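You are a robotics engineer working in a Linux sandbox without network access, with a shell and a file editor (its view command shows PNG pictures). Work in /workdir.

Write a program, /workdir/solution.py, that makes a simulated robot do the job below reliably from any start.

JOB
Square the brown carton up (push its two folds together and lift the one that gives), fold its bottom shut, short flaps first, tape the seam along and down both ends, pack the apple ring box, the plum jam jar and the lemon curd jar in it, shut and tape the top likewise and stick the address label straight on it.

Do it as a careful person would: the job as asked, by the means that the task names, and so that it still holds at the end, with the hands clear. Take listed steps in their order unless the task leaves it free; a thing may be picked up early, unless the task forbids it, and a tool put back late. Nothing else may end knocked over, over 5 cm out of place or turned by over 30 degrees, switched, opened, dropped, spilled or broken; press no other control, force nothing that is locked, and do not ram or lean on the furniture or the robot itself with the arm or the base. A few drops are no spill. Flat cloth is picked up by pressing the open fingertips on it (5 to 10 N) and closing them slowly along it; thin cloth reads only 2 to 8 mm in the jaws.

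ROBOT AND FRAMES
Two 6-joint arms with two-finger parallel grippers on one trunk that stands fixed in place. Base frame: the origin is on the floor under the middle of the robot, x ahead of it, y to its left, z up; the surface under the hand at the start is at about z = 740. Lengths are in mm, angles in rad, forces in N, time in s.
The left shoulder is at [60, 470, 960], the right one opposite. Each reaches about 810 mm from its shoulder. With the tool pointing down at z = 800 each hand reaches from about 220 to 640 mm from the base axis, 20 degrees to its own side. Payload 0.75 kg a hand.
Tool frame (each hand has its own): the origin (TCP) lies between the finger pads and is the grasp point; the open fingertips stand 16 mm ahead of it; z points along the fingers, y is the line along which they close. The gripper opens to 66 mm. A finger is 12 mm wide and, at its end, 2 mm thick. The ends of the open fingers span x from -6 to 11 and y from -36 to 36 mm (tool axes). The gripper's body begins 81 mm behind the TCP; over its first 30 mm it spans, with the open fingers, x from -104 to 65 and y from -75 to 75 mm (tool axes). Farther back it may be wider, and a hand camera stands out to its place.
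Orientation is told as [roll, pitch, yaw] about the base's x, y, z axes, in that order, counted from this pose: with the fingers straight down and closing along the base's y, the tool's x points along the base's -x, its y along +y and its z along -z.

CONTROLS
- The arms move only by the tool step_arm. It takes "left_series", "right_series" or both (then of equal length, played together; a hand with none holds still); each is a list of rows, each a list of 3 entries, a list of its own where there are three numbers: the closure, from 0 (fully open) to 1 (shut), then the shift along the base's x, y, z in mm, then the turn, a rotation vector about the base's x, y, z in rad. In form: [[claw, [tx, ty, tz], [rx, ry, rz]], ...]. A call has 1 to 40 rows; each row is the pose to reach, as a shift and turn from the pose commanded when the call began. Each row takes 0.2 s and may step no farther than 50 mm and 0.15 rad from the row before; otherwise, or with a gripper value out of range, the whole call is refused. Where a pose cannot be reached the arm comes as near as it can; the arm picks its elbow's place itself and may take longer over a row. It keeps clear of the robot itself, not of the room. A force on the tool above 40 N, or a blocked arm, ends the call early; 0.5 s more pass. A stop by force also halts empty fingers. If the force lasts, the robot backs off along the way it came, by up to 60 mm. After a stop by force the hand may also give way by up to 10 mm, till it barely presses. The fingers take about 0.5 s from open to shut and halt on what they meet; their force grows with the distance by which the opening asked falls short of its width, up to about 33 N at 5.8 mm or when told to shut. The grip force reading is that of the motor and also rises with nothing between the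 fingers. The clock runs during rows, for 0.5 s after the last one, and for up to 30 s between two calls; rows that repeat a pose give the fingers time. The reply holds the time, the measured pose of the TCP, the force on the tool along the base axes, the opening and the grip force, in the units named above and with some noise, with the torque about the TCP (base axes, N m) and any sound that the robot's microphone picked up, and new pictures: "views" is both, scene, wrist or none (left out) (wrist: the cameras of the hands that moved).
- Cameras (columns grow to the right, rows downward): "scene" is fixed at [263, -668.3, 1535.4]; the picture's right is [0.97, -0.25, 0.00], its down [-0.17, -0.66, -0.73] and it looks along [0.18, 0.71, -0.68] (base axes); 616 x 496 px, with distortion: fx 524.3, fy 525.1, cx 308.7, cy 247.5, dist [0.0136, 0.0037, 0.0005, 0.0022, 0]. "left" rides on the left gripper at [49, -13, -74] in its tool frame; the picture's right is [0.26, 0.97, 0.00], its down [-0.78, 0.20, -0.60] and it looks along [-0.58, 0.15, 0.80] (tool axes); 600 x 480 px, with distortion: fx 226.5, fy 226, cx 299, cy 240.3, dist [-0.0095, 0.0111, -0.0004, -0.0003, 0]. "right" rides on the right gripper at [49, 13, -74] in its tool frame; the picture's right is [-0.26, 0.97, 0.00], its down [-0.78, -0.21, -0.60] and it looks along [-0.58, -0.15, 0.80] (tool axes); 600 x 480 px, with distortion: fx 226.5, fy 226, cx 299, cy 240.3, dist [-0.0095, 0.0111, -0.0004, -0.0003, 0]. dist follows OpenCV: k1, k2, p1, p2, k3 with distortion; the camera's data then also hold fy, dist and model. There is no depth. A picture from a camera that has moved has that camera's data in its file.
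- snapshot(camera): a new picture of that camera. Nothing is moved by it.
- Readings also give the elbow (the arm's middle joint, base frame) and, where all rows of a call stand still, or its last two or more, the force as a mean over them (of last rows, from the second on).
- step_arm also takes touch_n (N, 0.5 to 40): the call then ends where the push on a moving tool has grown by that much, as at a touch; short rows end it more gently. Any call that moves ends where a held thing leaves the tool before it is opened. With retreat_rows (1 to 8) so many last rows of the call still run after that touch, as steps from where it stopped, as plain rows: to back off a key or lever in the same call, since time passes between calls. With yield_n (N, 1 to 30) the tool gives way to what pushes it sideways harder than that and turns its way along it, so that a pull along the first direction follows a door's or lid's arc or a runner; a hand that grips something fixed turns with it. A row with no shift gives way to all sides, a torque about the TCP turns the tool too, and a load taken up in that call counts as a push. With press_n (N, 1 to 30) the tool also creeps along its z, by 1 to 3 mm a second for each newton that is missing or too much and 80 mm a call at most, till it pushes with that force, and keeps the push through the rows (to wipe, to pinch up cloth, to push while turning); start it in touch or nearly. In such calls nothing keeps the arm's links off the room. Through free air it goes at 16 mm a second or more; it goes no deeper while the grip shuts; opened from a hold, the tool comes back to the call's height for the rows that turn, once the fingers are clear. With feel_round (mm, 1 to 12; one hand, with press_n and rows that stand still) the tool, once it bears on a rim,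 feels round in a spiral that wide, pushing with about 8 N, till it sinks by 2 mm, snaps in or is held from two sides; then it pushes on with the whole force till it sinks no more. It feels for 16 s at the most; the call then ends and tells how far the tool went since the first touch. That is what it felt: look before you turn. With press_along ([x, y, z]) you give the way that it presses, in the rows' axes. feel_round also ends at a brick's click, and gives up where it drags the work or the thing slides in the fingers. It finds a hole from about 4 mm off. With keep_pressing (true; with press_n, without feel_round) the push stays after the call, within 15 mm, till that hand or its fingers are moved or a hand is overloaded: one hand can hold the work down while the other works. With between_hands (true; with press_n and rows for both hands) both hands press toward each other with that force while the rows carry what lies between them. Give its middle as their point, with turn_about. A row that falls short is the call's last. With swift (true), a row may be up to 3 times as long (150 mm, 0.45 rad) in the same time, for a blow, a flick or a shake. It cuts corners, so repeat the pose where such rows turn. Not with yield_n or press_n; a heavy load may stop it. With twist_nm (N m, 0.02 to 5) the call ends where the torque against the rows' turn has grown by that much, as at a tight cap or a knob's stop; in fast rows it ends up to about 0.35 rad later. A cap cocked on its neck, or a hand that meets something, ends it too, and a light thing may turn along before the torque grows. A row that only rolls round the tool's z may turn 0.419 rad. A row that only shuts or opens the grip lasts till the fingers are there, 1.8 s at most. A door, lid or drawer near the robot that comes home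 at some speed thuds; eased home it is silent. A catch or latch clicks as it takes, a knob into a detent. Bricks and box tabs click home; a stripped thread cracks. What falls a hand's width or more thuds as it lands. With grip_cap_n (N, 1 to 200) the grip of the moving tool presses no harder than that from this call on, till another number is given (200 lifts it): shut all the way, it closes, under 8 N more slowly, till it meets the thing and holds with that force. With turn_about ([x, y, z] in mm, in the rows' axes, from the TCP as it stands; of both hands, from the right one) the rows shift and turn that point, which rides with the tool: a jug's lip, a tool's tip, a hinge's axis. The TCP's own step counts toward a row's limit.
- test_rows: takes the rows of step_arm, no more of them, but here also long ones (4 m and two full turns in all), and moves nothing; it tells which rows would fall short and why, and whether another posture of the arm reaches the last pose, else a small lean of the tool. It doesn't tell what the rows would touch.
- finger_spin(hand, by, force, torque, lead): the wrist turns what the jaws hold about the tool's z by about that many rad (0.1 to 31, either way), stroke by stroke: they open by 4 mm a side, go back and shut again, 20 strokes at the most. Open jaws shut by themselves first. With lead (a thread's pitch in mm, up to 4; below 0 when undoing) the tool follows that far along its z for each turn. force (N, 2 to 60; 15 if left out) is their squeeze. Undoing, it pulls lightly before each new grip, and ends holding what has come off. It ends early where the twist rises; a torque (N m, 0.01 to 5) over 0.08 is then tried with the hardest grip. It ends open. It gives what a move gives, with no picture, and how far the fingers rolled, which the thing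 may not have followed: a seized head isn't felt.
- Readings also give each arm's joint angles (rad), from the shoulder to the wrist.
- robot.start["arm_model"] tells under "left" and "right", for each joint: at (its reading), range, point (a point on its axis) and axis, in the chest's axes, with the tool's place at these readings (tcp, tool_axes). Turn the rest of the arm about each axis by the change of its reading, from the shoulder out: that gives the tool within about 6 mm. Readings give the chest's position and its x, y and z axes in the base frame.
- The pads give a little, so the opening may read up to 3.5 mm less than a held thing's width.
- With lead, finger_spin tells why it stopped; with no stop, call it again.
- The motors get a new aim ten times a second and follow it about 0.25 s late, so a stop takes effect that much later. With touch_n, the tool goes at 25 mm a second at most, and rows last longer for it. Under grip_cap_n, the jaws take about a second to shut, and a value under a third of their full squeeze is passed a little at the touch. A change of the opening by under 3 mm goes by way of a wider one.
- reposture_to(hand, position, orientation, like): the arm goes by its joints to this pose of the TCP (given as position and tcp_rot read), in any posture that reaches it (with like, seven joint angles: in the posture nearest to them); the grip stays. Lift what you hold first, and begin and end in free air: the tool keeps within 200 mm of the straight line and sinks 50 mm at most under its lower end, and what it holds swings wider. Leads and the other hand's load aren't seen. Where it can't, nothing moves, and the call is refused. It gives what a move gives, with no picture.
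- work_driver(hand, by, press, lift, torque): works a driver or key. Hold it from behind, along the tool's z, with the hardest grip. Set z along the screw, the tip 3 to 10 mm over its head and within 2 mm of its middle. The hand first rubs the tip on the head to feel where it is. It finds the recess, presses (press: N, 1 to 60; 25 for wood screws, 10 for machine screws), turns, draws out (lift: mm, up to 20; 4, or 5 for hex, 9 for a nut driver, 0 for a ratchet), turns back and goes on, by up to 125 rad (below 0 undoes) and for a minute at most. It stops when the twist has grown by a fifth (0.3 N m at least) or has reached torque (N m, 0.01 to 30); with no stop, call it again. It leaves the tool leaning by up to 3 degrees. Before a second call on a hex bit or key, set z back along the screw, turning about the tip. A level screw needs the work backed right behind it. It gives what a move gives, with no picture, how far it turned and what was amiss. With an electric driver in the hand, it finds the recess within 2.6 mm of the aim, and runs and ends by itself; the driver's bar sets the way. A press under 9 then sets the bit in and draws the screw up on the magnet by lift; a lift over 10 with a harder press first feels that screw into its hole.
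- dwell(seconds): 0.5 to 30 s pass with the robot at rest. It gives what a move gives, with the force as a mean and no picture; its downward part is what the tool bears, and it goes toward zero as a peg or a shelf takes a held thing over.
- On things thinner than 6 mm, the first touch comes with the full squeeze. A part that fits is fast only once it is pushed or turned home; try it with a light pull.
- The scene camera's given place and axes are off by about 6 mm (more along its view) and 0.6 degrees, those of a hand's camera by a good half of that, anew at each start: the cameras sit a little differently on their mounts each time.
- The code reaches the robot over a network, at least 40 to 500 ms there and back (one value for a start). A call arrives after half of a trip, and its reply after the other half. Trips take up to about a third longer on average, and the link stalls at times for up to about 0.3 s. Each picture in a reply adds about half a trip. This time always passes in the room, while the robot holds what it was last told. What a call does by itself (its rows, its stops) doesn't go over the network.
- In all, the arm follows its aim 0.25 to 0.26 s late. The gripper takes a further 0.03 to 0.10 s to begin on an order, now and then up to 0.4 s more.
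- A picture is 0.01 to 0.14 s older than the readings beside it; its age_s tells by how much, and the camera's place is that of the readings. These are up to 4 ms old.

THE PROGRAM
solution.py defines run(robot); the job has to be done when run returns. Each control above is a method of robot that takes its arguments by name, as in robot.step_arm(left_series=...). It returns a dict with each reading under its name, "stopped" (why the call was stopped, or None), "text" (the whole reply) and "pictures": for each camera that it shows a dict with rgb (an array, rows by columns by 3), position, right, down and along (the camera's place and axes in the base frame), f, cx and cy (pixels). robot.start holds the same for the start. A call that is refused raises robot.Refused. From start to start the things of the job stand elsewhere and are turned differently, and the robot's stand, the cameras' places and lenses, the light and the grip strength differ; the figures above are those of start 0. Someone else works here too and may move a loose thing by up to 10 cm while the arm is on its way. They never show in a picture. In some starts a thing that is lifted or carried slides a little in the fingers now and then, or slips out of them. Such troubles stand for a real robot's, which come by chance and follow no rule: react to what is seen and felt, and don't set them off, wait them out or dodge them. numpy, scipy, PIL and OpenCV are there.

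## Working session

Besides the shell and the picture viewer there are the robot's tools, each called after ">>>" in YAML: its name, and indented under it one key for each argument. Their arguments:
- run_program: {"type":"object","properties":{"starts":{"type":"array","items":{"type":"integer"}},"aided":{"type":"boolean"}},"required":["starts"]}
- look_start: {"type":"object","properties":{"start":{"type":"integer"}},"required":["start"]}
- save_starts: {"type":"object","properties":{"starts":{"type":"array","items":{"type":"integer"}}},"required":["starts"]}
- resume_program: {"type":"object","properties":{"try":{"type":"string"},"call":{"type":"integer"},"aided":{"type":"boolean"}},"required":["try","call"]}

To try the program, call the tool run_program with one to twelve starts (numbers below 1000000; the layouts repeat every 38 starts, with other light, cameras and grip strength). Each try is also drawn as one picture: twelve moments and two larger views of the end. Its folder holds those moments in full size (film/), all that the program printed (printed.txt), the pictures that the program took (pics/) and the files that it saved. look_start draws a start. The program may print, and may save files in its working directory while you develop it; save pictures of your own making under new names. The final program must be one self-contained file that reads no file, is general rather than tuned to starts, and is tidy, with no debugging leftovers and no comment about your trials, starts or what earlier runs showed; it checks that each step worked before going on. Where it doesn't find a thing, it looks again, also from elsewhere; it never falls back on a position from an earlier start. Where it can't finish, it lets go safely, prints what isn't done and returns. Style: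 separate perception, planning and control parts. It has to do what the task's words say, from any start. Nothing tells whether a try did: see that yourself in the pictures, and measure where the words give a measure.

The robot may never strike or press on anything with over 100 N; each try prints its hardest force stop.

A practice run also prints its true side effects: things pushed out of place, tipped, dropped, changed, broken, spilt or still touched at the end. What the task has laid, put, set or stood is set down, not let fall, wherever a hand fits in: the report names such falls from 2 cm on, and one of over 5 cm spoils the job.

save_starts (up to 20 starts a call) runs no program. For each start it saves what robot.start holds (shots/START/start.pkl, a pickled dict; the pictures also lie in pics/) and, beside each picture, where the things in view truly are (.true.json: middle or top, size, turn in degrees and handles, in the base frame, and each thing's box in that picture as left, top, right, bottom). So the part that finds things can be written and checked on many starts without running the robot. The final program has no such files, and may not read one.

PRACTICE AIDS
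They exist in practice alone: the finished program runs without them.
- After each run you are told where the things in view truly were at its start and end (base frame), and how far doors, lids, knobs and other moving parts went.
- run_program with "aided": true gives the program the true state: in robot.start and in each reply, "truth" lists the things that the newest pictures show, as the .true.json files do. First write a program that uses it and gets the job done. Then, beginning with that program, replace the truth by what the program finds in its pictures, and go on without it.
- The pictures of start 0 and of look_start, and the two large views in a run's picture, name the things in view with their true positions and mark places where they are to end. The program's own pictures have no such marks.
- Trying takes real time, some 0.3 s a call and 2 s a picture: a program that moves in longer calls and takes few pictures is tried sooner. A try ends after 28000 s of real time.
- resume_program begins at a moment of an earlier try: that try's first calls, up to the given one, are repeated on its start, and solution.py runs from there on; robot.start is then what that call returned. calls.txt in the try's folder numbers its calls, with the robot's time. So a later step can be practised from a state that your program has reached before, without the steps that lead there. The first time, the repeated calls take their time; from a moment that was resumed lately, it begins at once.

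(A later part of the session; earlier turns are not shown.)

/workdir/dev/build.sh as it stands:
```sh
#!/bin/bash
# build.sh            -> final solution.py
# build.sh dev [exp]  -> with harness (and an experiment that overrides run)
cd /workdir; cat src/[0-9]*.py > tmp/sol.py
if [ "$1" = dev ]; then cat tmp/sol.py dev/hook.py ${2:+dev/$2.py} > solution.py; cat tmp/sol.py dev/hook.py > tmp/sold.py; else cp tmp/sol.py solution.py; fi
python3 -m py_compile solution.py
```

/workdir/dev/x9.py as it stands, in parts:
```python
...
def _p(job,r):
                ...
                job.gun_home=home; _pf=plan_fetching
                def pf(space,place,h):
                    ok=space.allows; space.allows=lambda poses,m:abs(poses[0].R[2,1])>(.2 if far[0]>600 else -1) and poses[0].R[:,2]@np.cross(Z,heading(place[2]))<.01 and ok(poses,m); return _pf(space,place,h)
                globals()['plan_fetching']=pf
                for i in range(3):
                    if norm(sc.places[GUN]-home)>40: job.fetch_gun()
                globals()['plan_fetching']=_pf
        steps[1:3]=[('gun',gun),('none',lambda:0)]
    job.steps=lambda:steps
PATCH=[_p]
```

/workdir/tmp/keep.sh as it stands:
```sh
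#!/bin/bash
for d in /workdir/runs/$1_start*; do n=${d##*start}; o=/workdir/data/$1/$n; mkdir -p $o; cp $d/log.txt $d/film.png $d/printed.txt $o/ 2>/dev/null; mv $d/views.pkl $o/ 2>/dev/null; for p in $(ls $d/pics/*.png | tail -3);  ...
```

>>> run_program:
  starts: [187,188,192,135,150]
  aided: true

```text
start 187: the program crashed; ended at 0 s after 0 calls; force stops 0; side effects: none; picture: runs/083_start187/film.png
truly, at the start (base frame, mm): brown carton middle [472.0, -98.0, 744.0], turned -83.0 degrees; apple ring box middle [656.0, 109.0, 772.0], turned -88.0 degrees; brown carton inside top [430.0, -103.0, 825.0], turned -83.0 degrees; plum jam jar middle [412.0, 213.0, 775.0], turned 96.0 degrees; lemon curd jar middle [453.0, 112.0, 775.0], turned -170.0 degrees; address label middle [531.0, 257.0, 815.0], turned -92.0 degrees; brown carton left bottom flap middle [385.0, -83.0, 750.0], turned to 0.0 degrees (shut 90.0, open 0.0); brown carton front bottom flap middle [384.0, -108.0, 744.0], turned to 0.0 degrees (shut 90.0, open 0.0); brown carton back bottom flap middle [403.0, -267.0, 753.0], turned to 0.0 degrees (shut 90.0, open 0.0); brown carton left wall middle [469.0, -73.0, 750.0], turned to 2.0 degrees (shut 90.0, open 0.0); brown carton right bottom flap middle [410.0, -291.0, 747.0], turned to -0.0 degrees (shut 90.0, open 0.0); label feeder middle [557.0, 256.0, 777.0], turned -92.0 degrees; brown carton back wall middle [491.0, -256.0, 753.0], turned to 178.0 degrees (shut 90.0, open 0.0); brown carton right wall middle [495.0, -281.0, 747.0], turned to 2.0 degrees (shut 90.0, open 0.0); brown carton left top flap middle [553.0, -62.0, 750.0], turned to 0.0 degrees (shut 90.0, open 0.0); brown carton front top flap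 middle [560.0, -87.0, 744.0], turned to 0.0 degrees (shut 90.0, open 0.0)
truly, at the end (base frame, mm): brown carton middle [472.0, -98.0, 744.0], turned -83.0 degrees; apple ring box middle [656.0, 109.0, 772.0], turned -88.0 degrees; brown carton inside top [430.0, -103.0, 825.0], turned -83.0 degrees; plum jam jar middle [412.0, 213.0, 775.0], turned 96.0 degrees; lemon curd jar middle [453.0, 112.0, 775.0], turned -170.0 degrees; address label middle [531.0, 257.0, 815.0], turned -92.0 degrees; brown carton left bottom flap middle [385.0, -83.0, 750.0], turned to 0.0 degrees (shut 90.0, open 0.0); brown carton front bottom flap middle [384.0, -108.0, 744.0], turned to 0.0 degrees (shut 90.0, open 0.0); brown carton back bottom flap middle [403.0, -267.0, 753.0], turned to 0.0 degrees (shut 90.0, open 0.0); brown carton left wall middle [469.0, -73.0, 750.0], turned to 2.0 degrees (shut 90.0, open 0.0); brown carton right bottom flap middle [410.0, -291.0, 747.0], turned to -0.0 degrees (shut 90.0, open 0.0); label feeder middle [557.0, 256.0, 777.0], turned -92.0 degrees; brown carton back wall middle [491.0, -256.0, 753.0], turned to 178.0 degrees (shut 90.0, open 0.0); brown carton right wall middle [495.0, -281.0, 747.0], turned to 2.0 degrees (shut 90.0, open 0.0); brown carton left top flap middle [553.0, -62.0, 750.0], turned to 0.0 degrees (shut 90.0, open 0.0); brown carton front top flap middle [560.0, -87.0, 744.0], turned to 0.0 degrees (shut 90.0, open 0.0)
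truly, parts that move: brown carton left bottom flap turns from 90 (shut) to 0 (open) degrees: 0 at the start, 0 to 0 on the way, 0 at the end; brown carton front bottom flap turns from 90 (shut) to 0 (open) degrees: 0 at the start, 0 to 0 on the way, 0 at the end; brown carton back bottom flap turns from 90 (shut) to 0 (open) degrees: 0 at the start, 0 to 0 on the way, 0 at the end; brown carton left wall turns from 90 (shut) to 0 (open) degrees: 2 at the start, 2 to 2 on the way, 2 at the end; brown carton right bottom flap turns from 90 (shut) to 0 (open) degrees: -0 at the start, -0 to -0 on the way, -0 at the end; brown carton back wall turns from 90 (shut) to 0 (open) degrees: 178 at the start, 178 to 178 on the way, 178 at the end; brown carton right wall turns from 90 (shut) to 0 (open) degrees: 2 at the start, 2 to 2 on the way, 2 at the end; brown carton left top flap turns from 90 (shut) to 0 (open) degrees: 0 at the start, 0 to 0 on the way, 0 at the end
Traceback (most recent call last):
  File "solution.py", line 2749, in run
    reply=job.body.reply; job.body.reply=None; states[key(r.o)]=_dumps((i,r.n,r.T,job)); job.body.reply=reply; pickle.dump(states,open('state.pkl','wb'))
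                                                                ~~~~~~^^^^^^^^^^^^^^^^^
  File "solution.py", line 2658, in _dumps
    def _dumps(o): f=io.BytesIO(); _P(f).dump(o); return f.getvalue()
                                   ~~~~~~~~~~^^^
AttributeError: Can't get local object '_p.<locals>.<lambda>'

start 188: the program crashed; ended at 0 s after 0 calls; force stops 0; side effects: none; picture: runs/083_start188/film.png
truly, at the start (base frame, mm): brown carton middle [404.0, -86.0, 744.0], turned -82.0 degrees; apple ring box middle [492.0, 197.0, 771.0], turned -78.0 degrees; brown carton inside top [363.0, -92.0, 825.0], turned -82.0 degrees; plum jam jar middle [371.0, 258.0, 775.0], turned -71.0 degrees; lemon curd jar middle [632.0, 130.0, 775.0], turned -108.0 degrees; address label middle [625.0, 253.0, 815.0], turned -92.0 degrees; brown carton left bottom flap middle [317.0, -73.0, 750.0], turned to 0.0 degrees (shut 90.0, open 0.0); brown carton left wall middle [401.0, -61.0, 750.0], turned to 2.0 degrees (shut 90.0, open 0.0); brown carton front bottom flap middle [316.0, -98.0, 744.0], turned to 0.0 degrees (shut 90.0, open 0.0); brown carton left top flap middle [485.0, -50.0, 750.0], turned to 0.0 degrees (shut 90.0, open 0.0); brown carton front top flap middle [492.0, -74.0, 744.0], turned to 0.0 degrees (shut 90.0, open 0.0); brown carton back bottom flap middle [338.0, -257.0, 753.0], turned to 0.0 degrees (shut 90.0, open 0.0); brown carton back wall middle [426.0, -245.0, 753.0], turned to 178.0 degrees (shut 90.0, open 0.0); brown carton right bottom flap middle [346.0, -281.0, 747.0], turned to -0.0 degrees (shut 90.0, open 0.0); brown carton right wall middle [430.0, -270.0, 747.0], turned to 2.0 degrees (shut 90.0, open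 0.0); brown carton back top flap middle [514.0, -233.0, 753.0], turned to 0.0 degrees (shut 90.0, open 0.0)
truly, at the end (base frame, mm): brown carton middle [404.0, -86.0, 744.0], turned -82.0 degrees; apple ring box middle [492.0, 197.0, 771.0], turned -78.0 degrees; brown carton inside top [363.0, -92.0, 825.0], turned -82.0 degrees; plum jam jar middle [371.0, 258.0, 775.0], turned -71.0 degrees; lemon curd jar middle [632.0, 130.0, 775.0], turned -108.0 degrees; address label middle [625.0, 253.0, 815.0], turned -92.0 degrees; brown carton left bottom flap middle [317.0, -73.0, 750.0], turned to 0.0 degrees (shut 90.0, open 0.0); brown carton left wall middle [401.0, -61.0, 750.0], turned to 2.0 degrees (shut 90.0, open 0.0); brown carton front bottom flap middle [316.0, -98.0, 744.0], turned to 0.0 degrees (shut 90.0, open 0.0); brown carton left top flap middle [485.0, -50.0, 750.0], turned to 0.0 degrees (shut 90.0, open 0.0); brown carton front top flap middle [492.0, -74.0, 744.0], turned to 0.0 degrees (shut 90.0, open 0.0); brown carton back bottom flap middle [338.0, -257.0, 753.0], turned to 0.0 degrees (shut 90.0, open 0.0); brown carton back wall middle [426.0, -245.0, 753.0], turned to 178.0 degrees (shut 90.0, open 0.0); brown carton right bottom flap middle [346.0, -281.0, 747.0], turned to -0.0 degrees (shut 90.0, open 0.0); brown carton right wall middle [430.0, -270.0, 747.0], turned to 2.0 degrees (shut 90.0, open 0.0); brown carton back top flap middle [514.0, -233.0, 753.0], turned to 0.0 degrees (shut 90.0, open 0.0)
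truly, parts that move: brown carton left bottom flap turns from 90 (shut) to 0 (open) degrees: 0 at the start, 0 to 0 on the way, 0 at the end; brown carton left wall turns from 90 (shut) to 0 (open) degrees: 2 at the start, 2 to 2 on the way, 2 at the end; brown carton front bottom flap turns from 90 (shut) to 0 (open) degrees: 0 at the start, 0 to 0 on the way, 0 at the end; brown carton left top flap turns from 90 (shut) to 0 (open) degrees: 0 at the start, 0 to 0 on the way, 0 at the end; brown carton front top flap turns from 90 (shut) to 0 (open) degrees: 0 at the start, 0 to 0 on the way, 0 at the end; brown carton back bottom flap turns from 90 (shut) to 0 (open) degrees: 0 at the start, 0 to 0 on the way, 0 at the end; brown carton back wall turns from 90 (shut) to 0 (open) degrees: 178 at the start, 178 to 178 on the way, 178 at the end; brown carton right bottom flap turns from 90 (shut) to 0 (open) degrees: -0 at the start, -0 to -0 on the way, -0 at the end
Traceback (most recent call last):
  File "solution.py", line 2749, in run
    reply=job.body.reply; job.body.reply=None; states[key(r.o)]=_dumps((i,r.n,r.T,job)); job.body.reply=reply; pickle.dump(states,open('state.pkl','wb'))
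                                                                ~~~~~~^^^^^^^^^^^^^^^^^
  File "solution.py", line 2658, in _dumps
    def _dumps(o): f=io.BytesIO(); _P(f).dump(o); return f.getvalue()
                                   ~~~~~~~~~~^^^
AttributeError: Can't get local object '_p.<locals>.<lambda>'

start 192: the program crashed; ended at 0 s after 0 calls; force stops 0; side effects: none; picture: runs/083_start192/film.png
truly, at the start (base frame, mm): brown carton middle [467.0, -153.0, 744.0], turned -106.0 degrees; apple ring box middle [487.0, 88.0, 771.0], turned -7.0 degrees; brown carton inside top [426.0, -141.0, 825.0], turned -106.0 degrees; plum jam jar middle [327.0, 144.0, 775.0], turned 47.0 degrees; lemon curd jar middle [599.0, 82.0, 775.0], turned -172.0 degrees; address label middle [511.0, 201.0, 815.0], turned -94.0 degrees; label feeder middle [537.0, 199.0, 777.0], turned -94.0 degrees; brown carton left bottom flap middle [392.0, -105.0, 750.0], turned to 0.0 degrees (shut 90.0, open 0.0); brown carton front bottom flap middle [381.0, -128.0, 744.0], turned to 0.0 degrees (shut 90.0, open 0.0); brown carton back bottom flap middle [337.0, -282.0, 753.0], turned to 0.0 degrees (shut 90.0, open 0.0); brown carton right bottom flap middle [334.0, -307.0, 747.0], turned to -0.0 degrees (shut 90.0, open 0.0); brown carton left wall middle [474.0, -129.0, 750.0], turned to 2.0 degrees (shut 90.0, open 0.0); brown carton back wall middle [423.0, -306.0, 753.0], turned to 178.0 degrees (shut 90.0, open 0.0); brown carton right wall middle [416.0, -331.0, 747.0], turned to 2.0 degrees (shut 90.0, open 0.0); brown carton left top flap middle [555.0, -152.0, 750.0], turned to 0.0 degrees (shut 90.0, open 0.0); brown carton front top flap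 middle [552.0, -177.0, 744.0], turned to 0.0 degrees (shut 90.0, open 0.0)
truly, at the end (base frame, mm): brown carton middle [467.0, -153.0, 744.0], turned -106.0 degrees; apple ring box middle [487.0, 88.0, 771.0], turned -7.0 degrees; brown carton inside top [426.0, -141.0, 825.0], turned -106.0 degrees; plum jam jar middle [327.0, 144.0, 775.0], turned 47.0 degrees; lemon curd jar middle [599.0, 82.0, 775.0], turned -172.0 degrees; address label middle [511.0, 201.0, 815.0], turned -94.0 degrees; label feeder middle [537.0, 199.0, 777.0], turned -94.0 degrees; brown carton left bottom flap middle [392.0, -105.0, 750.0], turned to 0.0 degrees (shut 90.0, open 0.0); brown carton front bottom flap middle [381.0, -128.0, 744.0], turned to 0.0 degrees (shut 90.0, open 0.0); brown carton back bottom flap middle [337.0, -282.0, 753.0], turned to 0.0 degrees (shut 90.0, open 0.0); brown carton right bottom flap middle [334.0, -307.0, 747.0], turned to -0.0 degrees (shut 90.0, open 0.0); brown carton left wall middle [474.0, -129.0, 750.0], turned to 2.0 degrees (shut 90.0, open 0.0); brown carton back wall middle [423.0, -306.0, 753.0], turned to 178.0 degrees (shut 90.0, open 0.0); brown carton right wall middle [416.0, -331.0, 747.0], turned to 2.0 degrees (shut 90.0, open 0.0); brown carton left top flap middle [555.0, -152.0, 750.0], turned to 0.0 degrees (shut 90.0, open 0.0); brown carton front top flap middle [552.0, -177.0, 744.0], turned to 0.0 degrees (shut 90.0, open 0.0)
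truly, parts that move: brown carton left bottom flap turns from 90 (shut) to 0 (open) degrees: 0 at the start, 0 to 0 on the way, 0 at the end; brown carton front bottom flap turns from 90 (shut) to 0 (open) degrees: 0 at the start, 0 to 0 on the way, 0 at the end; brown carton back bottom flap turns from 90 (shut) to 0 (open) degrees: 0 at the start, 0 to 0 on the way, 0 at the end; brown carton right bottom flap turns from 90 (shut) to 0 (open) degrees: -0 at the start, -0 to -0 on the way, -0 at the end; brown carton left wall turns from 90 (shut) to 0 (open) degrees: 2 at the start, 2 to 2 on the way, 2 at the end; brown carton back wall turns from 90 (shut) to 0 (open) degrees: 178 at the start, 178 to 178 on the way, 178 at the end; brown carton right wall turns from 90 (shut) to 0 (open) degrees: 2 at the start, 2 to 2 on the way, 2 at the end; brown carton left top flap turns from 90 (shut) to 0 (open) degrees: 0 at the start, 0 to 0 on the way, 0 at the end
Traceback (most recent call last):
  File "solution.py", line 2749, in run
    reply=job.body.reply; job.body.reply=None; states[key(r.o)]=_dumps((i,r.n,r.T,job)); job.body.reply=reply; pickle.dump(states,open('state.pkl','wb'))
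                                                                ~~~~~~^^^^^^^^^^^^^^^^^
  File "solution.py", line 2658, in _dumps
    def _dumps(o): f=io.BytesIO(); _P(f).dump(o); return f.getvalue()
                                   ~~~~~~~~~~^^^
AttributeError: Can't get local object '_p.<locals>.<lambda>'

start 135: the program crashed; ended at 0 s after 0 calls; force stops 0; side effects: none; picture: runs/083_start135/film.png
truly, at the start (base frame, mm): brown carton middle [417.0, -70.0, 744.0], turned -91.0 degrees; apple ring box middle [512.0, 133.0, 771.0], turned 178.0 degrees; brown carton inside top [375.0, -69.0, 825.0], turned -91.0 degrees; plum jam jar middle [339.0, 157.0, 775.0], turned 158.0 degrees; lemon curd jar middle [360.0, 254.0, 775.0], turned 26.0 degrees; address label middle [473.0, 246.0, 815.0], turned -83.0 degrees; brown carton left bottom flap middle [333.0, -44.0, 750.0], turned to 0.0 degrees (shut 90.0, open 0.0); brown carton front bottom flap middle [328.0, -69.0, 744.0], turned to 0.0 degrees (shut 90.0, open 0.0); brown carton left wall middle [418.0, -45.0, 750.0], turned to 2.0 degrees (shut 90.0, open 0.0); brown carton back bottom flap middle [327.0, -229.0, 753.0], turned to 0.0 degrees (shut 90.0, open 0.0); brown carton left top flap middle [502.0, -45.0, 750.0], turned to 0.0 degrees (shut 90.0, open 0.0); brown carton back wall middle [416.0, -230.0, 753.0], turned to 178.0 degrees (shut 90.0, open 0.0); brown carton front top flap middle [506.0, -70.0, 744.0], turned to 0.0 degrees (shut 90.0, open 0.0); brown carton right bottom flap middle [331.0, -254.0, 747.0], turned to -0.0 degrees (shut 90.0, open 0.0); brown carton back top flap middle [505.0, -230.0, 753.0], turned to 0.0 degrees (shut 90.0,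 open 0.0); label feeder middle [499.0, 249.0, 777.0], turned -83.0 degrees
truly, at the end (base frame, mm): brown carton middle [417.0, -70.0, 744.0], turned -91.0 degrees; apple ring box middle [512.0, 133.0, 771.0], turned 178.0 degrees; brown carton inside top [375.0, -69.0, 825.0], turned -91.0 degrees; plum jam jar middle [339.0, 157.0, 775.0], turned 158.0 degrees; lemon curd jar middle [360.0, 254.0, 775.0], turned 26.0 degrees; address label middle [473.0, 246.0, 815.0], turned -83.0 degrees; brown carton left bottom flap middle [333.0, -44.0, 750.0], turned to 0.0 degrees (shut 90.0, open 0.0); brown carton front bottom flap middle [328.0, -69.0, 744.0], turned to 0.0 degrees (shut 90.0, open 0.0); brown carton left wall middle [418.0, -45.0, 750.0], turned to 2.0 degrees (shut 90.0, open 0.0); brown carton back bottom flap middle [327.0, -229.0, 753.0], turned to 0.0 degrees (shut 90.0, open 0.0); brown carton left top flap middle [502.0, -45.0, 750.0], turned to 0.0 degrees (shut 90.0, open 0.0); brown carton back wall middle [416.0, -230.0, 753.0], turned to 178.0 degrees (shut 90.0, open 0.0); brown carton front top flap middle [506.0, -70.0, 744.0], turned to 0.0 degrees (shut 90.0, open 0.0); brown carton right bottom flap middle [331.0, -254.0, 747.0], turned to -0.0 degrees (shut 90.0, open 0.0); brown carton back top flap middle [505.0, -230.0, 753.0], turned to 0.0 degrees (shut 90.0, open 0.0); label feeder middle [499.0, 249.0, 777.0], turned -83.0 degrees
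truly, parts that move: brown carton left bottom flap turns from 90 (shut) to 0 (open) degrees: 0 at the start, 0 to 0 on the way, 0 at the end; brown carton front bottom flap turns from 90 (shut) to 0 (open) degrees: 0 at the start, 0 to 0 on the way, 0 at the end; brown carton left wall turns from 90 (shut) to 0 (open) degrees: 2 at the start, 2 to 2 on the way, 2 at the end; brown carton back bottom flap turns from 90 (shut) to 0 (open) degrees: 0 at the start, 0 to 0 on the way, 0 at the end; brown carton left top flap turns from 90 (shut) to 0 (open) degrees: 0 at the start, 0 to 0 on the way, 0 at the end; brown carton back wall turns from 90 (shut) to 0 (open) degrees: 178 at the start, 178 to 178 on the way, 178 at the end; brown carton front top flap turns from 90 (shut) to 0 (open) degrees: 0 at the start, 0 to 0 on the way, 0 at the end; brown carton right bottom flap turns from 90 (shut) to 0 (open) degrees: -0 at the start, -0 to -0 on the way, -0 at the end
Traceback (most recent call last):
  File "solution.py", line 2749, in run
    reply=job.body.reply; job.body.reply=None; states[key(r.o)]=_dumps((i,r.n,r.T,job)); job.body.reply=reply; pickle.dump(states,open('state.pkl','wb'))
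                                                                ~~~~~~^^^^^^^^^^^^^^^^^
  File "solution.py", line 2658, in _dumps
    def _dumps(o): f=io.BytesIO(); _P(f).dump(o); return f.getvalue()
                                   ~~~~~~~~~~^^^
AttributeError: Can't get local object '_p.<locals>.<lambda>'

start 150: the program crashed; ended at 0 s after 0 calls; force stops 0; side effects: none; picture: runs/083_start150/film.png
truly, at the start (base frame, mm): brown carton middle [404.0, -86.0, 744.0], turned -82.0 degrees; apple ring box middle [492.0, 197.0, 771.0], turned -78.0 degrees; brown carton inside top [363.0, -92.0, 825.0], turned -82.0 degrees; plum jam jar middle [371.0, 258.0, 775.0], turned -71.0 degrees; lemon curd jar middle [632.0, 130.0, 775.0], turned -108.0 degrees; address label middle [625.0, 253.0, 815.0], turned -92.0 degrees; brown carton left bottom flap middle [317.0, -73.0, 750.0], turned to 0.0 degrees (shut 90.0, open 0.0); brown carton left wall middle [401.0, -61.0, 750.0], turned to 2.0 degrees (shut 90.0, open 0.0); brown carton front bottom flap middle [316.0, -98.0, 744.0], turned to 0.0 degrees (shut 90.0, open 0.0); brown carton left top flap middle [485.0, -50.0, 750.0], turned to 0.0 degrees (shut 90.0, open 0.0); brown carton front top flap middle [492.0, -74.0, 744.0], turned to 0.0 degrees (shut 90.0, open 0.0); brown carton back bottom flap middle [338.0, -257.0, 753.0], turned to 0.0 degrees (shut 90.0, open 0.0); brown carton back wall middle [426.0, -245.0, 753.0], turned to 178.0 degrees (shut 90.0, open 0.0); brown carton right bottom flap middle [346.0, -281.0, 747.0], turned to -0.0 degrees (shut 90.0, open 0.0); brown carton right wall middle [430.0, -270.0, 747.0], turned to 2.0 degrees (shut 90.0, open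 0.0); brown carton back top flap middle [514.0, -233.0, 753.0], turned to 0.0 degrees (shut 90.0, open 0.0)
truly, at the end (base frame, mm): brown carton middle [404.0, -86.0, 744.0], turned -82.0 degrees; apple ring box middle [492.0, 197.0, 771.0], turned -78.0 degrees; brown carton inside top [363.0, -92.0, 825.0], turned -82.0 degrees; plum jam jar middle [371.0, 258.0, 775.0], turned -71.0 degrees; lemon curd jar middle [632.0, 130.0, 775.0], turned -108.0 degrees; address label middle [625.0, 253.0, 815.0], turned -92.0 degrees; brown carton left bottom flap middle [317.0, -73.0, 750.0], turned to 0.0 degrees (shut 90.0, open 0.0); brown carton left wall middle [401.0, -61.0, 750.0], turned to 2.0 degrees (shut 90.0, open 0.0); brown carton front bottom flap middle [316.0, -98.0, 744.0], turned to 0.0 degrees (shut 90.0, open 0.0); brown carton left top flap middle [485.0, -50.0, 750.0], turned to 0.0 degrees (shut 90.0, open 0.0); brown carton front top flap middle [492.0, -74.0, 744.0], turned to 0.0 degrees (shut 90.0, open 0.0); brown carton back bottom flap middle [338.0, -257.0, 753.0], turned to 0.0 degrees (shut 90.0, open 0.0); brown carton back wall middle [426.0, -245.0, 753.0], turned to 178.0 degrees (shut 90.0, open 0.0); brown carton right bottom flap middle [346.0, -281.0, 747.0], turned to -0.0 degrees (shut 90.0, open 0.0); brown carton right wall middle [430.0, -270.0, 747.0], turned to 2.0 degrees (shut 90.0, open 0.0); brown carton back top flap middle [514.0, -233.0, 753.0], turned to 0.0 degrees (shut 90.0, open 0.0)
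truly, parts that move: brown carton left bottom flap turns from 90 (shut) to 0 (open) degrees: 0 at the start, 0 to 0 on the way, 0 at the end; brown carton left wall turns from 90 (shut) to 0 (open) degrees: 2 at the start, 2 to 2 on the way, 2 at the end; brown carton front bottom flap turns from 90 (shut) to 0 (open) degrees: 0 at the start, 0 to 0 on the way, 0 at the end; brown carton left top flap turns from 90 (shut) to 0 (open) degrees: 0 at the start, 0 to 0 on the way, 0 at the end; brown carton front top flap turns from 90 (shut) to 0 (open) degrees: 0 at the start, 0 to 0 on the way, 0 at the end; brown carton back bottom flap turns from 90 (shut) to 0 (open) degrees: 0 at the start, 0 to 0 on the way, 0 at the end; brown carton back wall turns from 90 (shut) to 0 (open) degrees: 178 at the start, 178 to 178 on the way, 178 at the end; brown carton right bottom flap turns from 90 (shut) to 0 (open) degrees: -0 at the start, -0 to -0 on the way, -0 at the end
Traceback (most recent call last):
  File "solution.py", line 2749, in run
    reply=job.body.reply; job.body.reply=None; states[key(r.o)]=_dumps((i,r.n,r.T,job)); job.body.reply=reply; pickle.dump(states,open('state.pkl','wb'))
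                                                                ~~~~~~^^^^^^^^^^^^^^^^^
  File "solution.py", line 2658, in _dumps
    def _dumps(o): f=io.BytesIO(); _P(f).dump(o); return f.getvalue()
                                   ~~~~~~~~~~^^^
AttributeError: Can't get local object '_p.<locals>.<lambda>'
```

```bash
cd /workdir; sed -i 's/    job.steps=lambda:steps/    Job.steps=lambda s:steps/' dev/x9.py; dev/build.sh dev x9
```

```text
(no output)
```

>>> run_program:
  starts: [187,188,192]
  aided: true

```text
start 187: the program ran to its end; ended at 166 s after 78 calls; force stops 0; side effects: none; picture: runs/084_start187/film.png
truly, at the start (base frame, mm): brown carton middle [472.0, -98.0, 744.0], turned -83.0 degrees; apple ring box middle [656.0, 109.0, 772.0], turned -88.0 degrees; brown carton inside top [430.0, -103.0, 825.0], turned -83.0 degrees; plum jam jar middle [412.0, 213.0, 775.0], turned 96.0 degrees; lemon curd jar middle [453.0, 112.0, 775.0], turned -170.0 degrees; address label middle [531.0, 257.0, 815.0], turned -92.0 degrees; brown carton left bottom flap middle [385.0, -83.0, 750.0], turned to 0.0 degrees (shut 90.0, open 0.0); brown carton front bottom flap middle [384.0, -108.0, 744.0], turned to 0.0 degrees (shut 90.0, open 0.0); brown carton back bottom flap middle [403.0, -267.0, 753.0], turned to 0.0 degrees (shut 90.0, open 0.0); brown carton left wall middle [469.0, -73.0, 750.0], turned to 2.0 degrees (shut 90.0, open 0.0); brown carton right bottom flap middle [410.0, -291.0, 747.0], turned to -0.0 degrees (shut 90.0, open 0.0); label feeder middle [557.0, 256.0, 777.0], turned -92.0 degrees; brown carton back wall middle [491.0, -256.0, 753.0], turned to 178.0 degrees (shut 90.0, open 0.0); brown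 carton right wall middle [495.0, -281.0, 747.0], turned to 2.0 degrees (shut 90.0, open 0.0); brown carton left top flap middle [553.0, -62.0, 750.0], turned to 0.0 degrees (shut 90.0, open 0.0); brown carton front top flap middle [560.0, -87.0, 744.0], turned to 0.0 degrees (shut 90.0, open 0.0)
truly, at the end (base frame, mm): apple ring box middle [659.0, 96.0, 766.0], turned -99.0 degrees; brown carton inside top [430.0, -103.0, 825.0], turned -83.0 degrees; plum jam jar middle [412.0, 213.0, 775.0], turned 96.0 degrees; lemon curd jar middle [453.0, 112.0, 775.0], turned -170.0 degrees; address label middle [531.0, 257.0, 815.0], turned -92.0 degrees; label feeder middle [557.0, 256.0, 777.0], turned -92.0 degrees; brown carton left top flap middle [553.0, -62.0, 750.0], turned to 0.0 degrees (shut 90.0, open 0.0); brown carton front top flap middle [560.0, -87.0, 744.0], turned to 0.0 degrees (shut 90.0, open 0.0); brown carton left wall middle [469.0, -73.0, 750.0], turned to 2.0 degrees (shut 90.0, open 0.0); leaflet middle [850.0, -88.0, 873.0], turned -95.0 degrees; brown carton left bottom flap middle [385.0, -83.0, 750.0], turned to 0.0 degrees (shut 90.0, open 0.0); brown carton front bottom flap middle [384.0, -108.0, 744.0], turned to 0.0 degrees (shut 90.0, open 0.0); brown carton back bottom flap middle [403.0, -267.0, 753.0], turned to 0.0 degrees (shut 90.0, open 0.0); brown carton right bottom flap middle [410.0, -291.0, 747.0], turned to -0.0 degrees (shut 90.0, open 0.0); brown carton back top flap middle [580.0, -245.0, 753.0], turned to 0.0 degrees (shut 90.0, open 0.0); brown carton right top flap middle [579.0, -271.0, 747.0], turned to -0.0 degrees (shut 90.0, open 0.0)
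truly, parts that move: brown carton left bottom flap turns from 90 (shut) to 0 (open) degrees: 0 at the start, 0 to 0 on the way, 0 at the end; brown carton front bottom flap turns from 90 (shut) to 0 (open) degrees: 0 at the start, 0 to 0 on the way, 0 at the end; brown carton back bottom flap turns from 90 (shut) to 0 (open) degrees: 0 at the start, 0 to 0 on the way, 0 at the end; brown carton left wall turns from 90 (shut) to 0 (open) degrees: 2 at the start, 2 to 2 on the way, 2 at the end; brown carton right bottom flap turns from 90 (shut) to 0 (open) degrees: -0 at the start, -0 to -0 on the way, -0 at the end; brown carton back wall turns from 90 (shut) to 0 (open) degrees: 178 at the start, 178 to 178 on the way, 178 at the end; brown carton right wall turns from 90 (shut) to 0 (open) degrees: 2 at the start, 2 to 2 on the way, 2 at the end; brown carton left top flap turns from 90 (shut) to 0 (open) degrees: 0 at the start, 0 to 0 on the way, 0 at the end
stop at 3 #78

start 188: the program ran to its end; ended at 188 s after 69 calls; force stops 0; side effects: none; picture: runs/084_start188/film.png
truly, at the start (base frame, mm): brown carton middle [404.0, -86.0, 744.0], turned -82.0 degrees; apple ring box middle [492.0, 197.0, 771.0], turned -78.0 degrees; brown carton inside top [363.0, -92.0, 825.0], turned -82.0 degrees; plum jam jar middle [371.0, 258.0, 775.0], turned -71.0 degrees; lemon curd jar middle [632.0, 130.0, 775.0], turned -108.0 degrees; address label middle [625.0, 253.0, 815.0], turned -92.0 degrees; brown carton left bottom flap middle [317.0, -73.0, 750.0], turned to 0.0 degrees (shut 90.0, open 0.0); brown carton left wall middle [401.0, -61.0, 750.0], turned to 2.0 degrees (shut 90.0, open 0.0); brown carton front bottom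 flap middle [316.0, -98.0, 744.0], turned to 0.0 degrees (shut 90.0, open 0.0); brown carton left top flap middle [485.0, -50.0, 750.0], turned to 0.0 degrees (shut 90.0, open 0.0); brown carton front top flap middle [492.0, -74.0, 744.0], turned to 0.0 degrees (shut 90.0, open 0.0); brown carton back bottom flap middle [338.0, -257.0, 753.0], turned to 0.0 degrees (shut 90.0, open 0.0); brown carton back wall middle [426.0, -245.0, 753.0], turned to 178.0 degrees (shut 90.0, open 0.0); brown carton right bottom flap middle [346.0, -281.0, 747.0], turned to -0.0 degrees (shut 90.0, open 0.0); brown carton right wall middle [430.0, -270.0, 747.0], turned to 2.0 degrees (shut 90.0, open 0.0); brown carton back top flap middle [514.0, -233.0, 753.0], turned to 0.0 degrees (shut 90.0, open 0.0)
truly, at the end (base frame, mm): brown carton middle [404.0, -86.0, 744.0], turned -82.0 degrees; apple ring box middle [492.0, 197.0, 771.0], turned -78.0 degrees; brown carton inside top [363.0, -92.0, 825.0], turned -82.0 degrees; plum jam jar middle [371.0, 258.0, 775.0], turned -71.0 degrees; lemon curd jar middle [632.0, 130.0, 775.0], turned -108.0 degrees; address label middle [625.0, 253.0, 815.0], turned -92.0 degrees; brown carton back bottom flap middle [338.0, -257.0, 753.0], turned to 0.0 degrees (shut 90.0, open 0.0); brown carton right bottom flap middle [346.0, -281.0, 747.0], turned to -0.0 degrees (shut 90.0, open 0.0); brown carton front bottom flap middle [316.0, -98.0, 744.0], turned to 0.0 degrees (shut 90.0, open 0.0); brown carton left bottom flap middle [317.0, -73.0, 750.0], turned to 0.0 degrees (shut 90.0, open 0.0); brown carton back wall middle [426.0, -245.0, 753.0], turned to 178.0 degrees (shut 90.0, open 0.0); brown carton right wall middle [430.0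, -270.0, 747.0], turned to 2.0 degrees (shut 90.0, open 0.0); brown carton left wall middle [401.0, -61.0, 750.0], turned to 2.0 degrees (shut 90.0, open 0.0)
truly, parts that move: brown carton left bottom flap turns from 90 (shut) to 0 (open) degrees: 0 at the start, 0 to 0 on the way, 0 at the end; brown carton left wall turns from 90 (shut) to 0 (open) degrees: 2 at the start, 2 to 2 on the way, 2 at the end; brown carton front bottom flap turns from 90 (shut) to 0 (open) degrees: 0 at the start, 0 to 0 on the way, 0 at the end; brown carton left top flap turns from 90 (shut) to 0 (open) degrees: 0 at the start, 0 to 0 on the way, 0 at the end; brown carton front top flap turns from 90 (shut) to 0 (open) degrees: 0 at the start, 0 to 0 on the way, 0 at the end; brown carton back bottom flap turns from 90 (shut) to 0 (open) degrees: 0 at the start, 0 to 0 on the way, 0 at the end; brown carton back wall turns from 90 (shut) to 0 (open) degrees: 178 at the start, 178 to 178 on the way, 178 at the end; brown carton right bottom flap turns from 90 (shut) to 0 (open) degrees: -0 at the start, -0 to -0 on the way, -0 at the end
FAIL 0 #66 the cameras could not be calibrated survey:1760

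start 192: the program ran to its end; ended at 287 s after 124 calls; force stops 0; side effects: none; picture: runs/084_start192/film.png
truly, at the start (base frame, mm): brown carton middle [467.0, -153.0, 744.0], turned -106.0 degrees; apple ring box middle [487.0, 88.0, 771.0], turned -7.0 degrees; brown carton inside top [426.0, -141.0, 825.0], turned -106.0 degrees; plum jam jar middle [327.0, 144.0, 775.0], turned 47.0 degrees; lemon curd jar middle [599.0, 82.0, 775.0], turned -172.0 degrees; address label middle [511.0, 201.0, 815.0], turned -94.0 degrees; label feeder middle [537.0, 199.0, 777.0], turned -94.0 degrees; brown carton left bottom flap middle [392.0, -105.0, 750.0], turned to 0.0 degrees (shut 90.0, open 0.0); brown carton front bottom flap middle [381.0, -128.0, 744.0], turned to 0.0 degrees (shut 90.0, open 0.0); brown carton back bottom flap middle [337.0, -282.0, 753.0], turned to 0.0 degrees (shut 90.0, open 0.0); brown carton right bottom flap middle [334.0, -307.0, 747.0], turned to -0.0 degrees (shut 90.0, open 0.0); brown carton left wall middle [474.0, -129.0, 750.0], turned to 2.0 degrees (shut 90.0, open 0.0); brown carton back wall middle [423.0, -306.0, 753.0], turned to 178.0 degrees (shut 90.0, open 0.0); brown carton right wall middle [416.0, -331.0, 747.0], turned to 2.0 degrees (shut 90.0, open 0.0); brown carton left top flap middle [555.0, -152.0, 750.0], turned to 0.0 degrees (shut 90.0, open 0.0); brown carton front top flap middle [552.0, -177.0, 744.0], turned to 0.0 degrees (shut 90.0, open 0.0)
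truly, at the end (base frame, mm): brown carton middle [459.0, -130.0, 744.0], turned -99.0 degrees; apple ring box middle [487.0, 88.0, 771.0], turned -7.0 degrees; brown carton inside top [417.0, -124.0, 825.0], turned -99.0 degrees; plum jam jar middle [327.0, 144.0, 775.0], turned 47.0 degrees; lemon curd jar middle [599.0, 82.0, 775.0], turned -172.0 degrees; address label middle [511.0, 201.0, 815.0], turned -94.0 degrees; brown carton back bottom flap middle [347.0, -275.0, 753.0], turned to 0.0 degrees (shut 90.0, open 0.0); brown carton right bottom flap middle [347.0, -300.0, 747.0], turned to -0.0 degrees (shut 90.0, open 0.0); brown carton front bottom flap middle [371.0, -117.0, 744.0], turned to 0.0 degrees (shut 90.0, open 0.0); brown carton left bottom flap middle [379.0, -93.0, 750.0], turned to 0.0 degrees (shut 90.0, open 0.0); brown carton back wall middle [434.0, -288.0, 753.0], turned to 178.0 degrees (shut 90.0, open 0.0); brown carton right wall middle [431.0, -313.0, 747.0], turned to 2.0 degrees (shut 90.0, open 0.0); brown carton left wall middle [462.0, -106.0, 750.0], turned to 2.0 degrees (shut 90.0, open 0.0)
truly, parts that move: brown carton left bottom flap turns from 90 (shut) to 0 (open) degrees: 0 at the start, 0 to 0 on the way, 0 at the end; brown carton front bottom flap turns from 90 (shut) to 0 (open) degrees: 0 at the start, 0 to 0 on the way, 0 at the end; brown carton back bottom flap turns from 90 (shut) to 0 (open) degrees: 0 at the start, 0 to 0 on the way, 0 at the end; brown carton right bottom flap turns from 90 (shut) to 0 (open) degrees: -0 at the start, -0 to -0 on the way, -0 at the end; brown carton left wall turns from 90 (shut) to 0 (open) degrees: 2 at the start, 2 to 2 on the way, 2 at the end; brown carton back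 wall turns from 90 (shut) to 0 (open) degrees: 178 at the start, 178 to 178 on the way, 178 at the end; brown carton right wall turns from 90 (shut) to 0 (open) degrees: 2 at the start, 2 to 2 on the way, 2 at the end; brown carton left top flap turns from 90 (shut) to 0 (open) degrees: 0 at the start, 0 to 0 on the way, 0 at the end
FAIL 1 #121 the tape gun is not back in its place gun:2792/fetch_gun:2381/lay_gun_down:2435
```

```bash
cd /workdir; tmp/keep.sh 084; grep "cal " runs/084_start*/log.txt | cut -c1-330; grep -h "cal " data/081/*/log.txt | cut -c1-200; W=170 tmp/L 084_start187 '^plan' | sed 's/ r\[1[67].*//' | cut -c1-230| head -42
```

```text
runs/084_start187/log.txt:     cal [ 489.4 -147.7    0. ] [173, 193, 146, 236, 151, 180, 9, 192, 153, 124, 202, 213, 173, 77, 291, 162, 169, 292]
runs/084_start188/log.txt:     cal [ 725.5 -160.7    0. ] [34, 11, 16, 29, 19, 13, 6, 45, 38, 37, 14, 13, 17, 0, 178, 1, 47, 178]
runs/084_start188/log.txt:     cal [ 736.6 -153.2    0. ] [153, 98, 167, 145, 109, 60, 82, 46, 36, 29, 14, 15, 16, 0, 181, 71, 40, 149, 136, 175, 160, 8, 10, 25, 26, 19, 0, 180, 69, 39, 179]
runs/084_start192/log.txt:     cal [ 447.1 -198.5    0. ] [158, 197, 201, 147, 195, 209, 124, 165, 210, 159, 154, 157, 150, 7, 296, 155, 164, 297]
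     cal [ 390.5 -147.6    0. ] [278, 273, 150, 254, 168, 160, 255, 224, 185, 206, 194, 154, 246, 17, 210, 223, 176, 180]
     cal [ 440.2 -196.6    0. ] [197, 122, 191, 175, 200, 168, 0, 238, 67, 73, 180, 125, 241, 46, 253, 112, 126, 226]
     cal [437.5 -96.1   0. ] [264, 324, 274, 268, 153, 217, 310, 281, 329, 162, 269, 316, 317, 4, 350, 296, 300, 234]
     cal [ 440.4 -147.4    0. ] [189, 219, 124, 214, 130, 145, 199, 237, 162, 124, 195, 178, 270, 27, 218, 169, 177, 212]
     cal [439.5 -96.6   0. ] [287, 278, 293, 192, 181, 262, 30, 230, 179, 251, 214, 295, 273, 41, 328, 221, 257, 130]
     cal [ 441.4 -196.4    0. ] [188, 197, 195, 167, 220, 124, 217, 227, 131, 167, 252, 111, 200, 217, 282, 153, 167, 282]
     cal [ 489.4 -248.6    0. ] [317, 285, 276, 247, 221, 229, 53, 240, 299, 180, 182, 216, 200, 302, 379, 160, 220, 378]
     cal [ 442.3 -145.4    0. ] [199, 184, 184, 86, 153, 184, 63, 163, 134, 187, 136, 124, 91, 85, 110, 114, 186, 247]
     cal [ 494.4 -146.5    0. ] [200, 201, 181, 208, 184, 268, 40, 213, 84, 160, 143, 141, 222, 127, 293, 120, 149, 291]
     cal [ 495.7 -149.6    0. ] [168, 206, 225, 140, 189, 209, 105, 207, 208, 138, 60, 193, 163, 60, 300, 229, 105, 211]
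     cal [441.6 -99.1   0. ] [262, 237, 179, 119, 157, 253, 32, 230, 281, 86, 226, 271, 283, 27, 267, 186, 267, 160]
     cal [ 440.1 -198.5    0. ] [159, 199, 149, 86, 168, 87, 145, 194, 140, 182, 255, 134, 126, 180, 271, 116, 129, 270]
plan Move(name='apple ring box', hand='left', hold=Hold(tilt=24, along=-34, cant=22), start_heading=np.float64(-86.44004490232405), place=array([332.4,  66. , -90. ]), en
> move #45 t=132 
 > transfer #45 t=132 left apple ring box -86.44004490232405  
 box [656.0, 109.0, 772.0] -88.0 1 q [102.3 -15.8 123.8 -55.3  70.3  24.4] room 0.4336624552690018
 box [656.0, 109.0, 772.0] -88.0 1 q [ 25.8  54.   45.6  13.1  49.5 -70.4] room 0.1256553552176641
 find #51 apple ring box [653 108 -88] err [-2.8 -1.3  0.5] true [656 109 -88 772 1]
 box [656.0, 108.0, 772.0] -88.0 1 q [ 25.9  57.3  46.5  14.9  45.7 -72.9] room 0.130996651600979
 #53 reach_for:1851 l[659 135 818] m[-1 -2 -7] F[-7 5 6] g66
 box [659.0, 107.0, 772.0] -88.0 1 q [ 25.9  57.5  46.3  15.2  44.8 -73.2] room 0.1332174612887665
 #56 settle:1486 l[661 133 818] m[-4 -0 -7] F[-4 3 9] g66
 box [659.0, 107.0, 772.0] -88.0 1 q [ 25.9  56.7  48.3  15.6  42.8 -73.4] room 0.14233220748610606
 #59 settle:1486 l[661 134 819] m[-4 -1 -7] F[6 -2 7] g66
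 find #62 apple ring box [656 107 -87] err [-2.9 -0.4  0.7] true [659 107 -88 772 1]
 box [667.0, 101.0, 771.0] -87.0 1 q [ 26.   57.4  48.   16.7  39.9 -73.8] room 0.14276838990635854
 #64 transfer:1869 l[668 128 819] m[-11 5 -37] F[-12 8 27] g65
 box [689.0, 95.0, 770.0] -91.0 0 q [ 26.9  58.7  48.1  16.7  39.1 -75.1] room 0.14276838990635854
 #67 transfer:1870 l[662 120 804] m[-5 12 -23] F[-6 3 17] g0
 box [661.0, 95.0, 768.0] -99.0 84 q [ 26.6  60.5  48.4  16.7  39.4 -75.7] room 0.14276838990635854
 #70 transfer:1880 l[657 127 779] m[0 6 2] F[3 -2 7] g66
 box [659.0, 96.0, 766.0] -99.0 90 q [ 26.7  57.6  48.2  14.6  44.3 -73.1] room 0.14138014428136778
 #73 transfer:1881 l[651 130 806] m[6 3 16] F[10 -5 -3] g66
 find #76 apple ring box [656 97 83] err [-3.   0.9  1.6] true [659 96 -99 766 90]
 < transfer False [482 -177 748 -83 0] lw=2
< move  [482 -177 748 -83 0] lw=2
{'name': 'apple ring box', 'centre': [659.0, 96.0, 766.0], 'size': [115.0, 50.0, 62.0], 'yaw': -99.0, 'tilt': 90, 'foot_top_z': [740.0, 793.0]}
== 2 none #78 t=164 real=261
```

```bash
cd /workdir; W=200 tmp/L 084_start192 'find #.*tape gun' | sed 's/ l\[[^r]*r\[/ r[/' | cut -c1-110 | grep -v lower | head -60; sed -n '/^def rough_mat/,/^# ==/p' src/1_view.py src/2_things.py | head -130
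```

```text
 find #39 tape gun [526 -546 12] err [ 7.8 -1.9  0.4] true [518 -544 12 769 0]
 find #39 address label [517 199 -3] err [ 6.2 -2.2  0.9] true [511 201 -4 815 0]
 find #39 apple ring box [493 87 -7] err [ 6.2 -1.4  0.4] true [487 88 -7 771 0]
 find #39 plum jam jar [331 141 -0] err [ 4.1 -2.6 -0. ] true [327 144 47 775 0]
 find #39 lemon curd jar [603 79 0] err [ 4.  -2.6 -0. ] true [599 82 -172 775 0]
< survey  [445 -230 748 74 0] lw=2
== 1 gun #39 t=82 real=135
> fetch_gun #39 t=82
 find #43 tape gun [526 -548 12] err [ 7.7 -4.1 -0.1] true [518 -544 12 769 0]
 #44 fetch_gun:2376 r[493 -568 748] m[2 -1 1] F[-0 1 3] g47
 #45 fetch_gun:2377 r[494 -569 748] m[1 -1 1] F[-2 0 3] g22
 #46 fetch_gun:2379 r[649 -510 782] m[-0 2 -4] F[-10 2 -2] g22
 > lay_gun_down #46 t=134 
 #54 lay_gun_do:2431 r[652 -508 745] m[-3 -0 -5] F[-1 -1 1] g46
 #55 lay_gun_do:2433 r[646 -508 807] m[2 0 3] F[1 -0 -3] g46
 find #57 tape gun [643 -470 79] err [ 7.7 -1.2  0.7] true [635 -469 78 769 0]
 < lay_gun_down  [445 -230 748 74 0] lw=2
< fetch_gun  [445 -230 748 74 0] lw=2
> fetch_gun #57 t=145
 find #60 tape gun [641 -472 79] err [ 5.8 -2.7  0.6] true [635 -469 78 769 0]
 #61 fetch_gun:2376 r[657 -504 756] m[-2 1 -4] F[-7 2 3] g46
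 #62 fetch_gun:2377 r[658 -504 757] m[-3 1 -4] F[-4 1 5] g26
 #63 fetch_gun:2379 r[501 -563 782] m[-1 -9 -1] F[3 -2 -5] g22
 > lay_gun_down #63 t=162 
 #68 lay_gun_do:2431 r[502 -567 754] m[-2 -1 -1] F[-2 0 2] g46
 #69 lay_gun_do:2433 r[499 -568 822] m[1 0 1] F[3 -3 -3] g46
 find #71 tape gun [529 -545 14] err [ 6.  -3.9  0.6] true [523 -541 13 769 0]
 < lay_gun_down  [445 -230 748 74 0] lw=2
< fetch_gun  [445 -230 748 74 0] lw=2
> fetch_gun #71 t=171
 find #74 tape gun False err False true [523 -541 13 769 0]
 find #74 tape gun False err False true [523 -541 13 769 0]
 find #84 tape gun [530 -542 13] err [ 6.9 -1.  -0.4] true [523 -541 13 769 0]
< fetch_gun  [445 -230 748 74 0] lw=2
> fetch_gun #84 t=208
 find #87 tape gun [526 -545 13] err [ 3.2 -3.5  0.4] true [523 -541 13 769 0]
 #88 fetch_gun:2376 r[498 -564 748] m[1 -1 0] F[-1 -1 3] g46
 #89 fetch_gun:2377 r[498 -565 748] m[0 0 0] F[-0 -1 4] g22
 #90 fetch_gun:2379 r[543 -462 780] m[-0 1 -2] F[-8 -2 -2] g22
 > lay_gun_down #90 t=230 
 #94 lay_gun_do:2431 r[546 -461 755] m[-2 -0 -2] F[-0 -0 2] g46
 #95 lay_gun_do:2433 r[543 -460 820] m[1 -1 2] F[1 -0 -3] g46
 find #97 tape gun [549 -495 -120] err [ 4.2 -2.8  0.1] true [545 -492 -120 769 0]
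 < lay_gun_down  [446 -209 748 81 0] lw=2
< fetch_gun  [446 -209 748 81 0] lw=2
> fetch_gun #97 t=238
 find #100 tape gun [549 -495 -120] err [ 4.2 -3.3 -0.2] true [545 -492 -120 769 0]
 #101 fetch_gun:2376 r[552 -455 749] m[1 -2 -1] F[-2 -1 1] g46
 #102 fetch_gun:2377 r[552 -455 749] m[1 -1 -1] F[-2 0 3] g22
 #103 fetch_gun:2379 r[494 -569 777] m[0 -1 1] F[-3 1 -3] g22
 > lay_gun_down #103 t=255 
 #109 lay_gun_do:2431 r[496 -570 746] m[-1 1 0] F[-2 1 2] g46
 #110 lay_gun_do:2433 r[495 -570 815] m[-0 0 1] F[0 -0 -4] g46
 find #112 tape gun False err False true [523 -542 12 769 0]
 find #112 tape gun False err False true [523 -542 12 769 0]
 find #121 tape gun [531 -544 13] err [ 7.6 -1.5  1.2] true [523 -542 12 769 0]
FAIL the tape gun is not back in its place gun:2792/fetch_gun:2381/lay_gun_down:2435
def rough_mat(views):
    """Middle of the green mat, which lies square to the table."""
    green, votes, faces = [], [], []
    for view in views:
        uv = np.argwhere(view.greenness()[::4, ::4] > 0.1)[:, ::-1] * 4
        rays, facing = green_outline(view)
        if len(uv) and len(rays):
            green.append(view.on_plane(view.rays(uv), MAT)[:, :2])
            votes.append(view.on_plane(rays, MAT)[:, :2] - facing * MAT_HALF)
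            faces.append(facing)
    if sum(map(len, votes)) < 40:
        return None
    green, votes, faces = np.vstack(green), np.vstack(votes), np.vstack(faces)
    trials, middle = np.arange(-600, 800, 4.0)[:, None], np.zeros(3)
    for axis in (0, 1):
        covered = (np.abs(green[:, axis] - trials) < MAT_HALF[axis] + 10).mean(axis=1)
        agreed = np.exp(-((votes[faces[:, axis] != 0, axis] - trials) / 12) ** 2).sum(axis=1)
        middle[axis] = trials[np.argmax(covered + 0.3 * agreed / (agreed.max() + 1)), 0]
    return middle


def mat_marks(view, middle, reach):
    """Where the mat's border and grid show: model points, their pixels and their normals."""
    offsets = np.arange(-reach - 3, reach + 3.1, 0.5)
    uv, across, colours, seen = view.profiles(MAT_LINES[:, :3] + middle, MAT_LINES[:, 3:], offsets)
    green = (colours[..., 1] - colours[..., 0]) / (colours.sum(axis=2) + 10)
    light = np.log(colours.mean(axis=2) + 5)
    red = colours[..., 0] / (colours[..., 0].mean(axis=1, keepdims=True) + 5)
    border = (red[:, 8:-4] - red[:, 4:-8]) / 0.25 * ((green[:, :-12] > 0.07) & (green[:, 12:] < 0))
    line = ((light[:, 6:-6] - np.maximum(light[:, 2:-10], light[:, 10:-2])) / 0.05
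            * ((green[:, :-12] > 0.07) & (green[:, 12:] > 0.07)))
    is_border = np.arange(len(uv))[:, None] < len(MAT_BORDER)
    shift, height = peaks(np.where(is_border, border, line), offsets[6:-6])
    good = seen & (height > 1)
    return MAT_LINES[good, :3], (uv + shift[:, None] * across)[good], across[good]


def finger_marks(view):
    """Where the ends of the open fingers show: tool points, their pixels and their normals."""
    if view.name not in HANDS:
        return np.zeros((0, 3)), np.zeros((0, 2)), np.zeros((0, 2))
    lines = placed(FINGER_LINES, *view.tool)
    offsets = np.arange(-11, 11.1, 0.5)
    uv, across, colours, seen = view.profiles(lines[:, :3], lines[:, 3:], offsets)
    light = colours.mean(axis=2)
    step = np.abs(light[:, 4:] - light[:, :-4]) * (light.min(axis=1, keepdims=True) < 70)
    shift, height = peaks(step, offsets[2:-2])
    good = seen & (height > 25)
    return FINGER_LINES[good, :3], (uv + shift[:, None] * across)[good], across[good]


def softened(miss):
    """Misses, in units of their noise, with less weight for the wide ones."""
    return 0.3 * miss / np.sqrt(np.sqrt(1 + miss ** 2) * (1 + np.abs(miss) / 4))


def calibrate(views, middle):
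    """Fit the errors of arms and cameras, and the mat's place, to pictures of the mat.

    Returns the errors by camera, the mat's middle and each picture's count of fitting marks.
    """
    parts = {"scene": slice(2, 8), LEFT: slice(8, 23), RIGHT: slice(23, 38)}
    doubt = np.r_[40, 40, SCENE_DOUBT, ARM_DOUBT, ARM_DOUBT]

    def place(x):
        for view in views:
            view.corrected((x * doubt)[parts[view.name]])
        return middle + np.r_[x[:2] * doubt[:2], 0]

    def improve(x, misses, noise):
        def cost(x):
            centre = place(x)
            miss = np.concatenate([misses(i, view, centre) for i, view in enumerate(views)]) / noise
            return np.r_[softened(miss), x]
        return least_squares(cost, x, max_nfev=8).x

    def off_outline(i, view, centre):
        rays, facing = outlines[i]
        return ((view.on_plane(rays, MAT) - centre)[:, :2] * facing - np.abs(facing) * MAT_HALF).sum(axis=1)

    def off_marks(i, view, centre):
        points, uv, across = marks[i]
        return ((view.project(points + centre) - uv) * across).sum(axis=1)

    def off_marks_and_fingers(i, view, centre):
        points, uv, across = fingers[i]
        off = (view.project(view.tool.p + points @ view.tool.R.T) - uv) * across if len(uv) else uv
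        return np.r_[off_marks(i, view, centre), 0.4 * off.sum(axis=1)]

    x = np.zeros(len(doubt))
    centre = place(x)
    found = [green_outline(view) for view in views]
    for gate in (90, 25, 8):
        outlines = found
        near = [np.abs(off_outline(i, view, centre)) < gate for i, view in enumerate(views)]
        outlines = [(rays[k], facing[k]) for (rays, facing), k in zip(found, near)]
        x = improve(x, off_outline, gate / 6)
        centre = place(x)
    for reach in (7, 4, 2):
        marks = [mat_marks(view, centre, reach) for view in views]
        fingers = [finger_marks(view) for view in views]
        x = improve(x, off_marks_and_fingers, reach / 8)
        centre = place(x)
    counts = [int((np.abs(off_marks(i, view, centre)) < 0.5).sum()) for i, view in enumerate(views)]
    return {name: (x * doubt)[part] for name, part in parts.items()}, centre, counts


# =============================================================================
```

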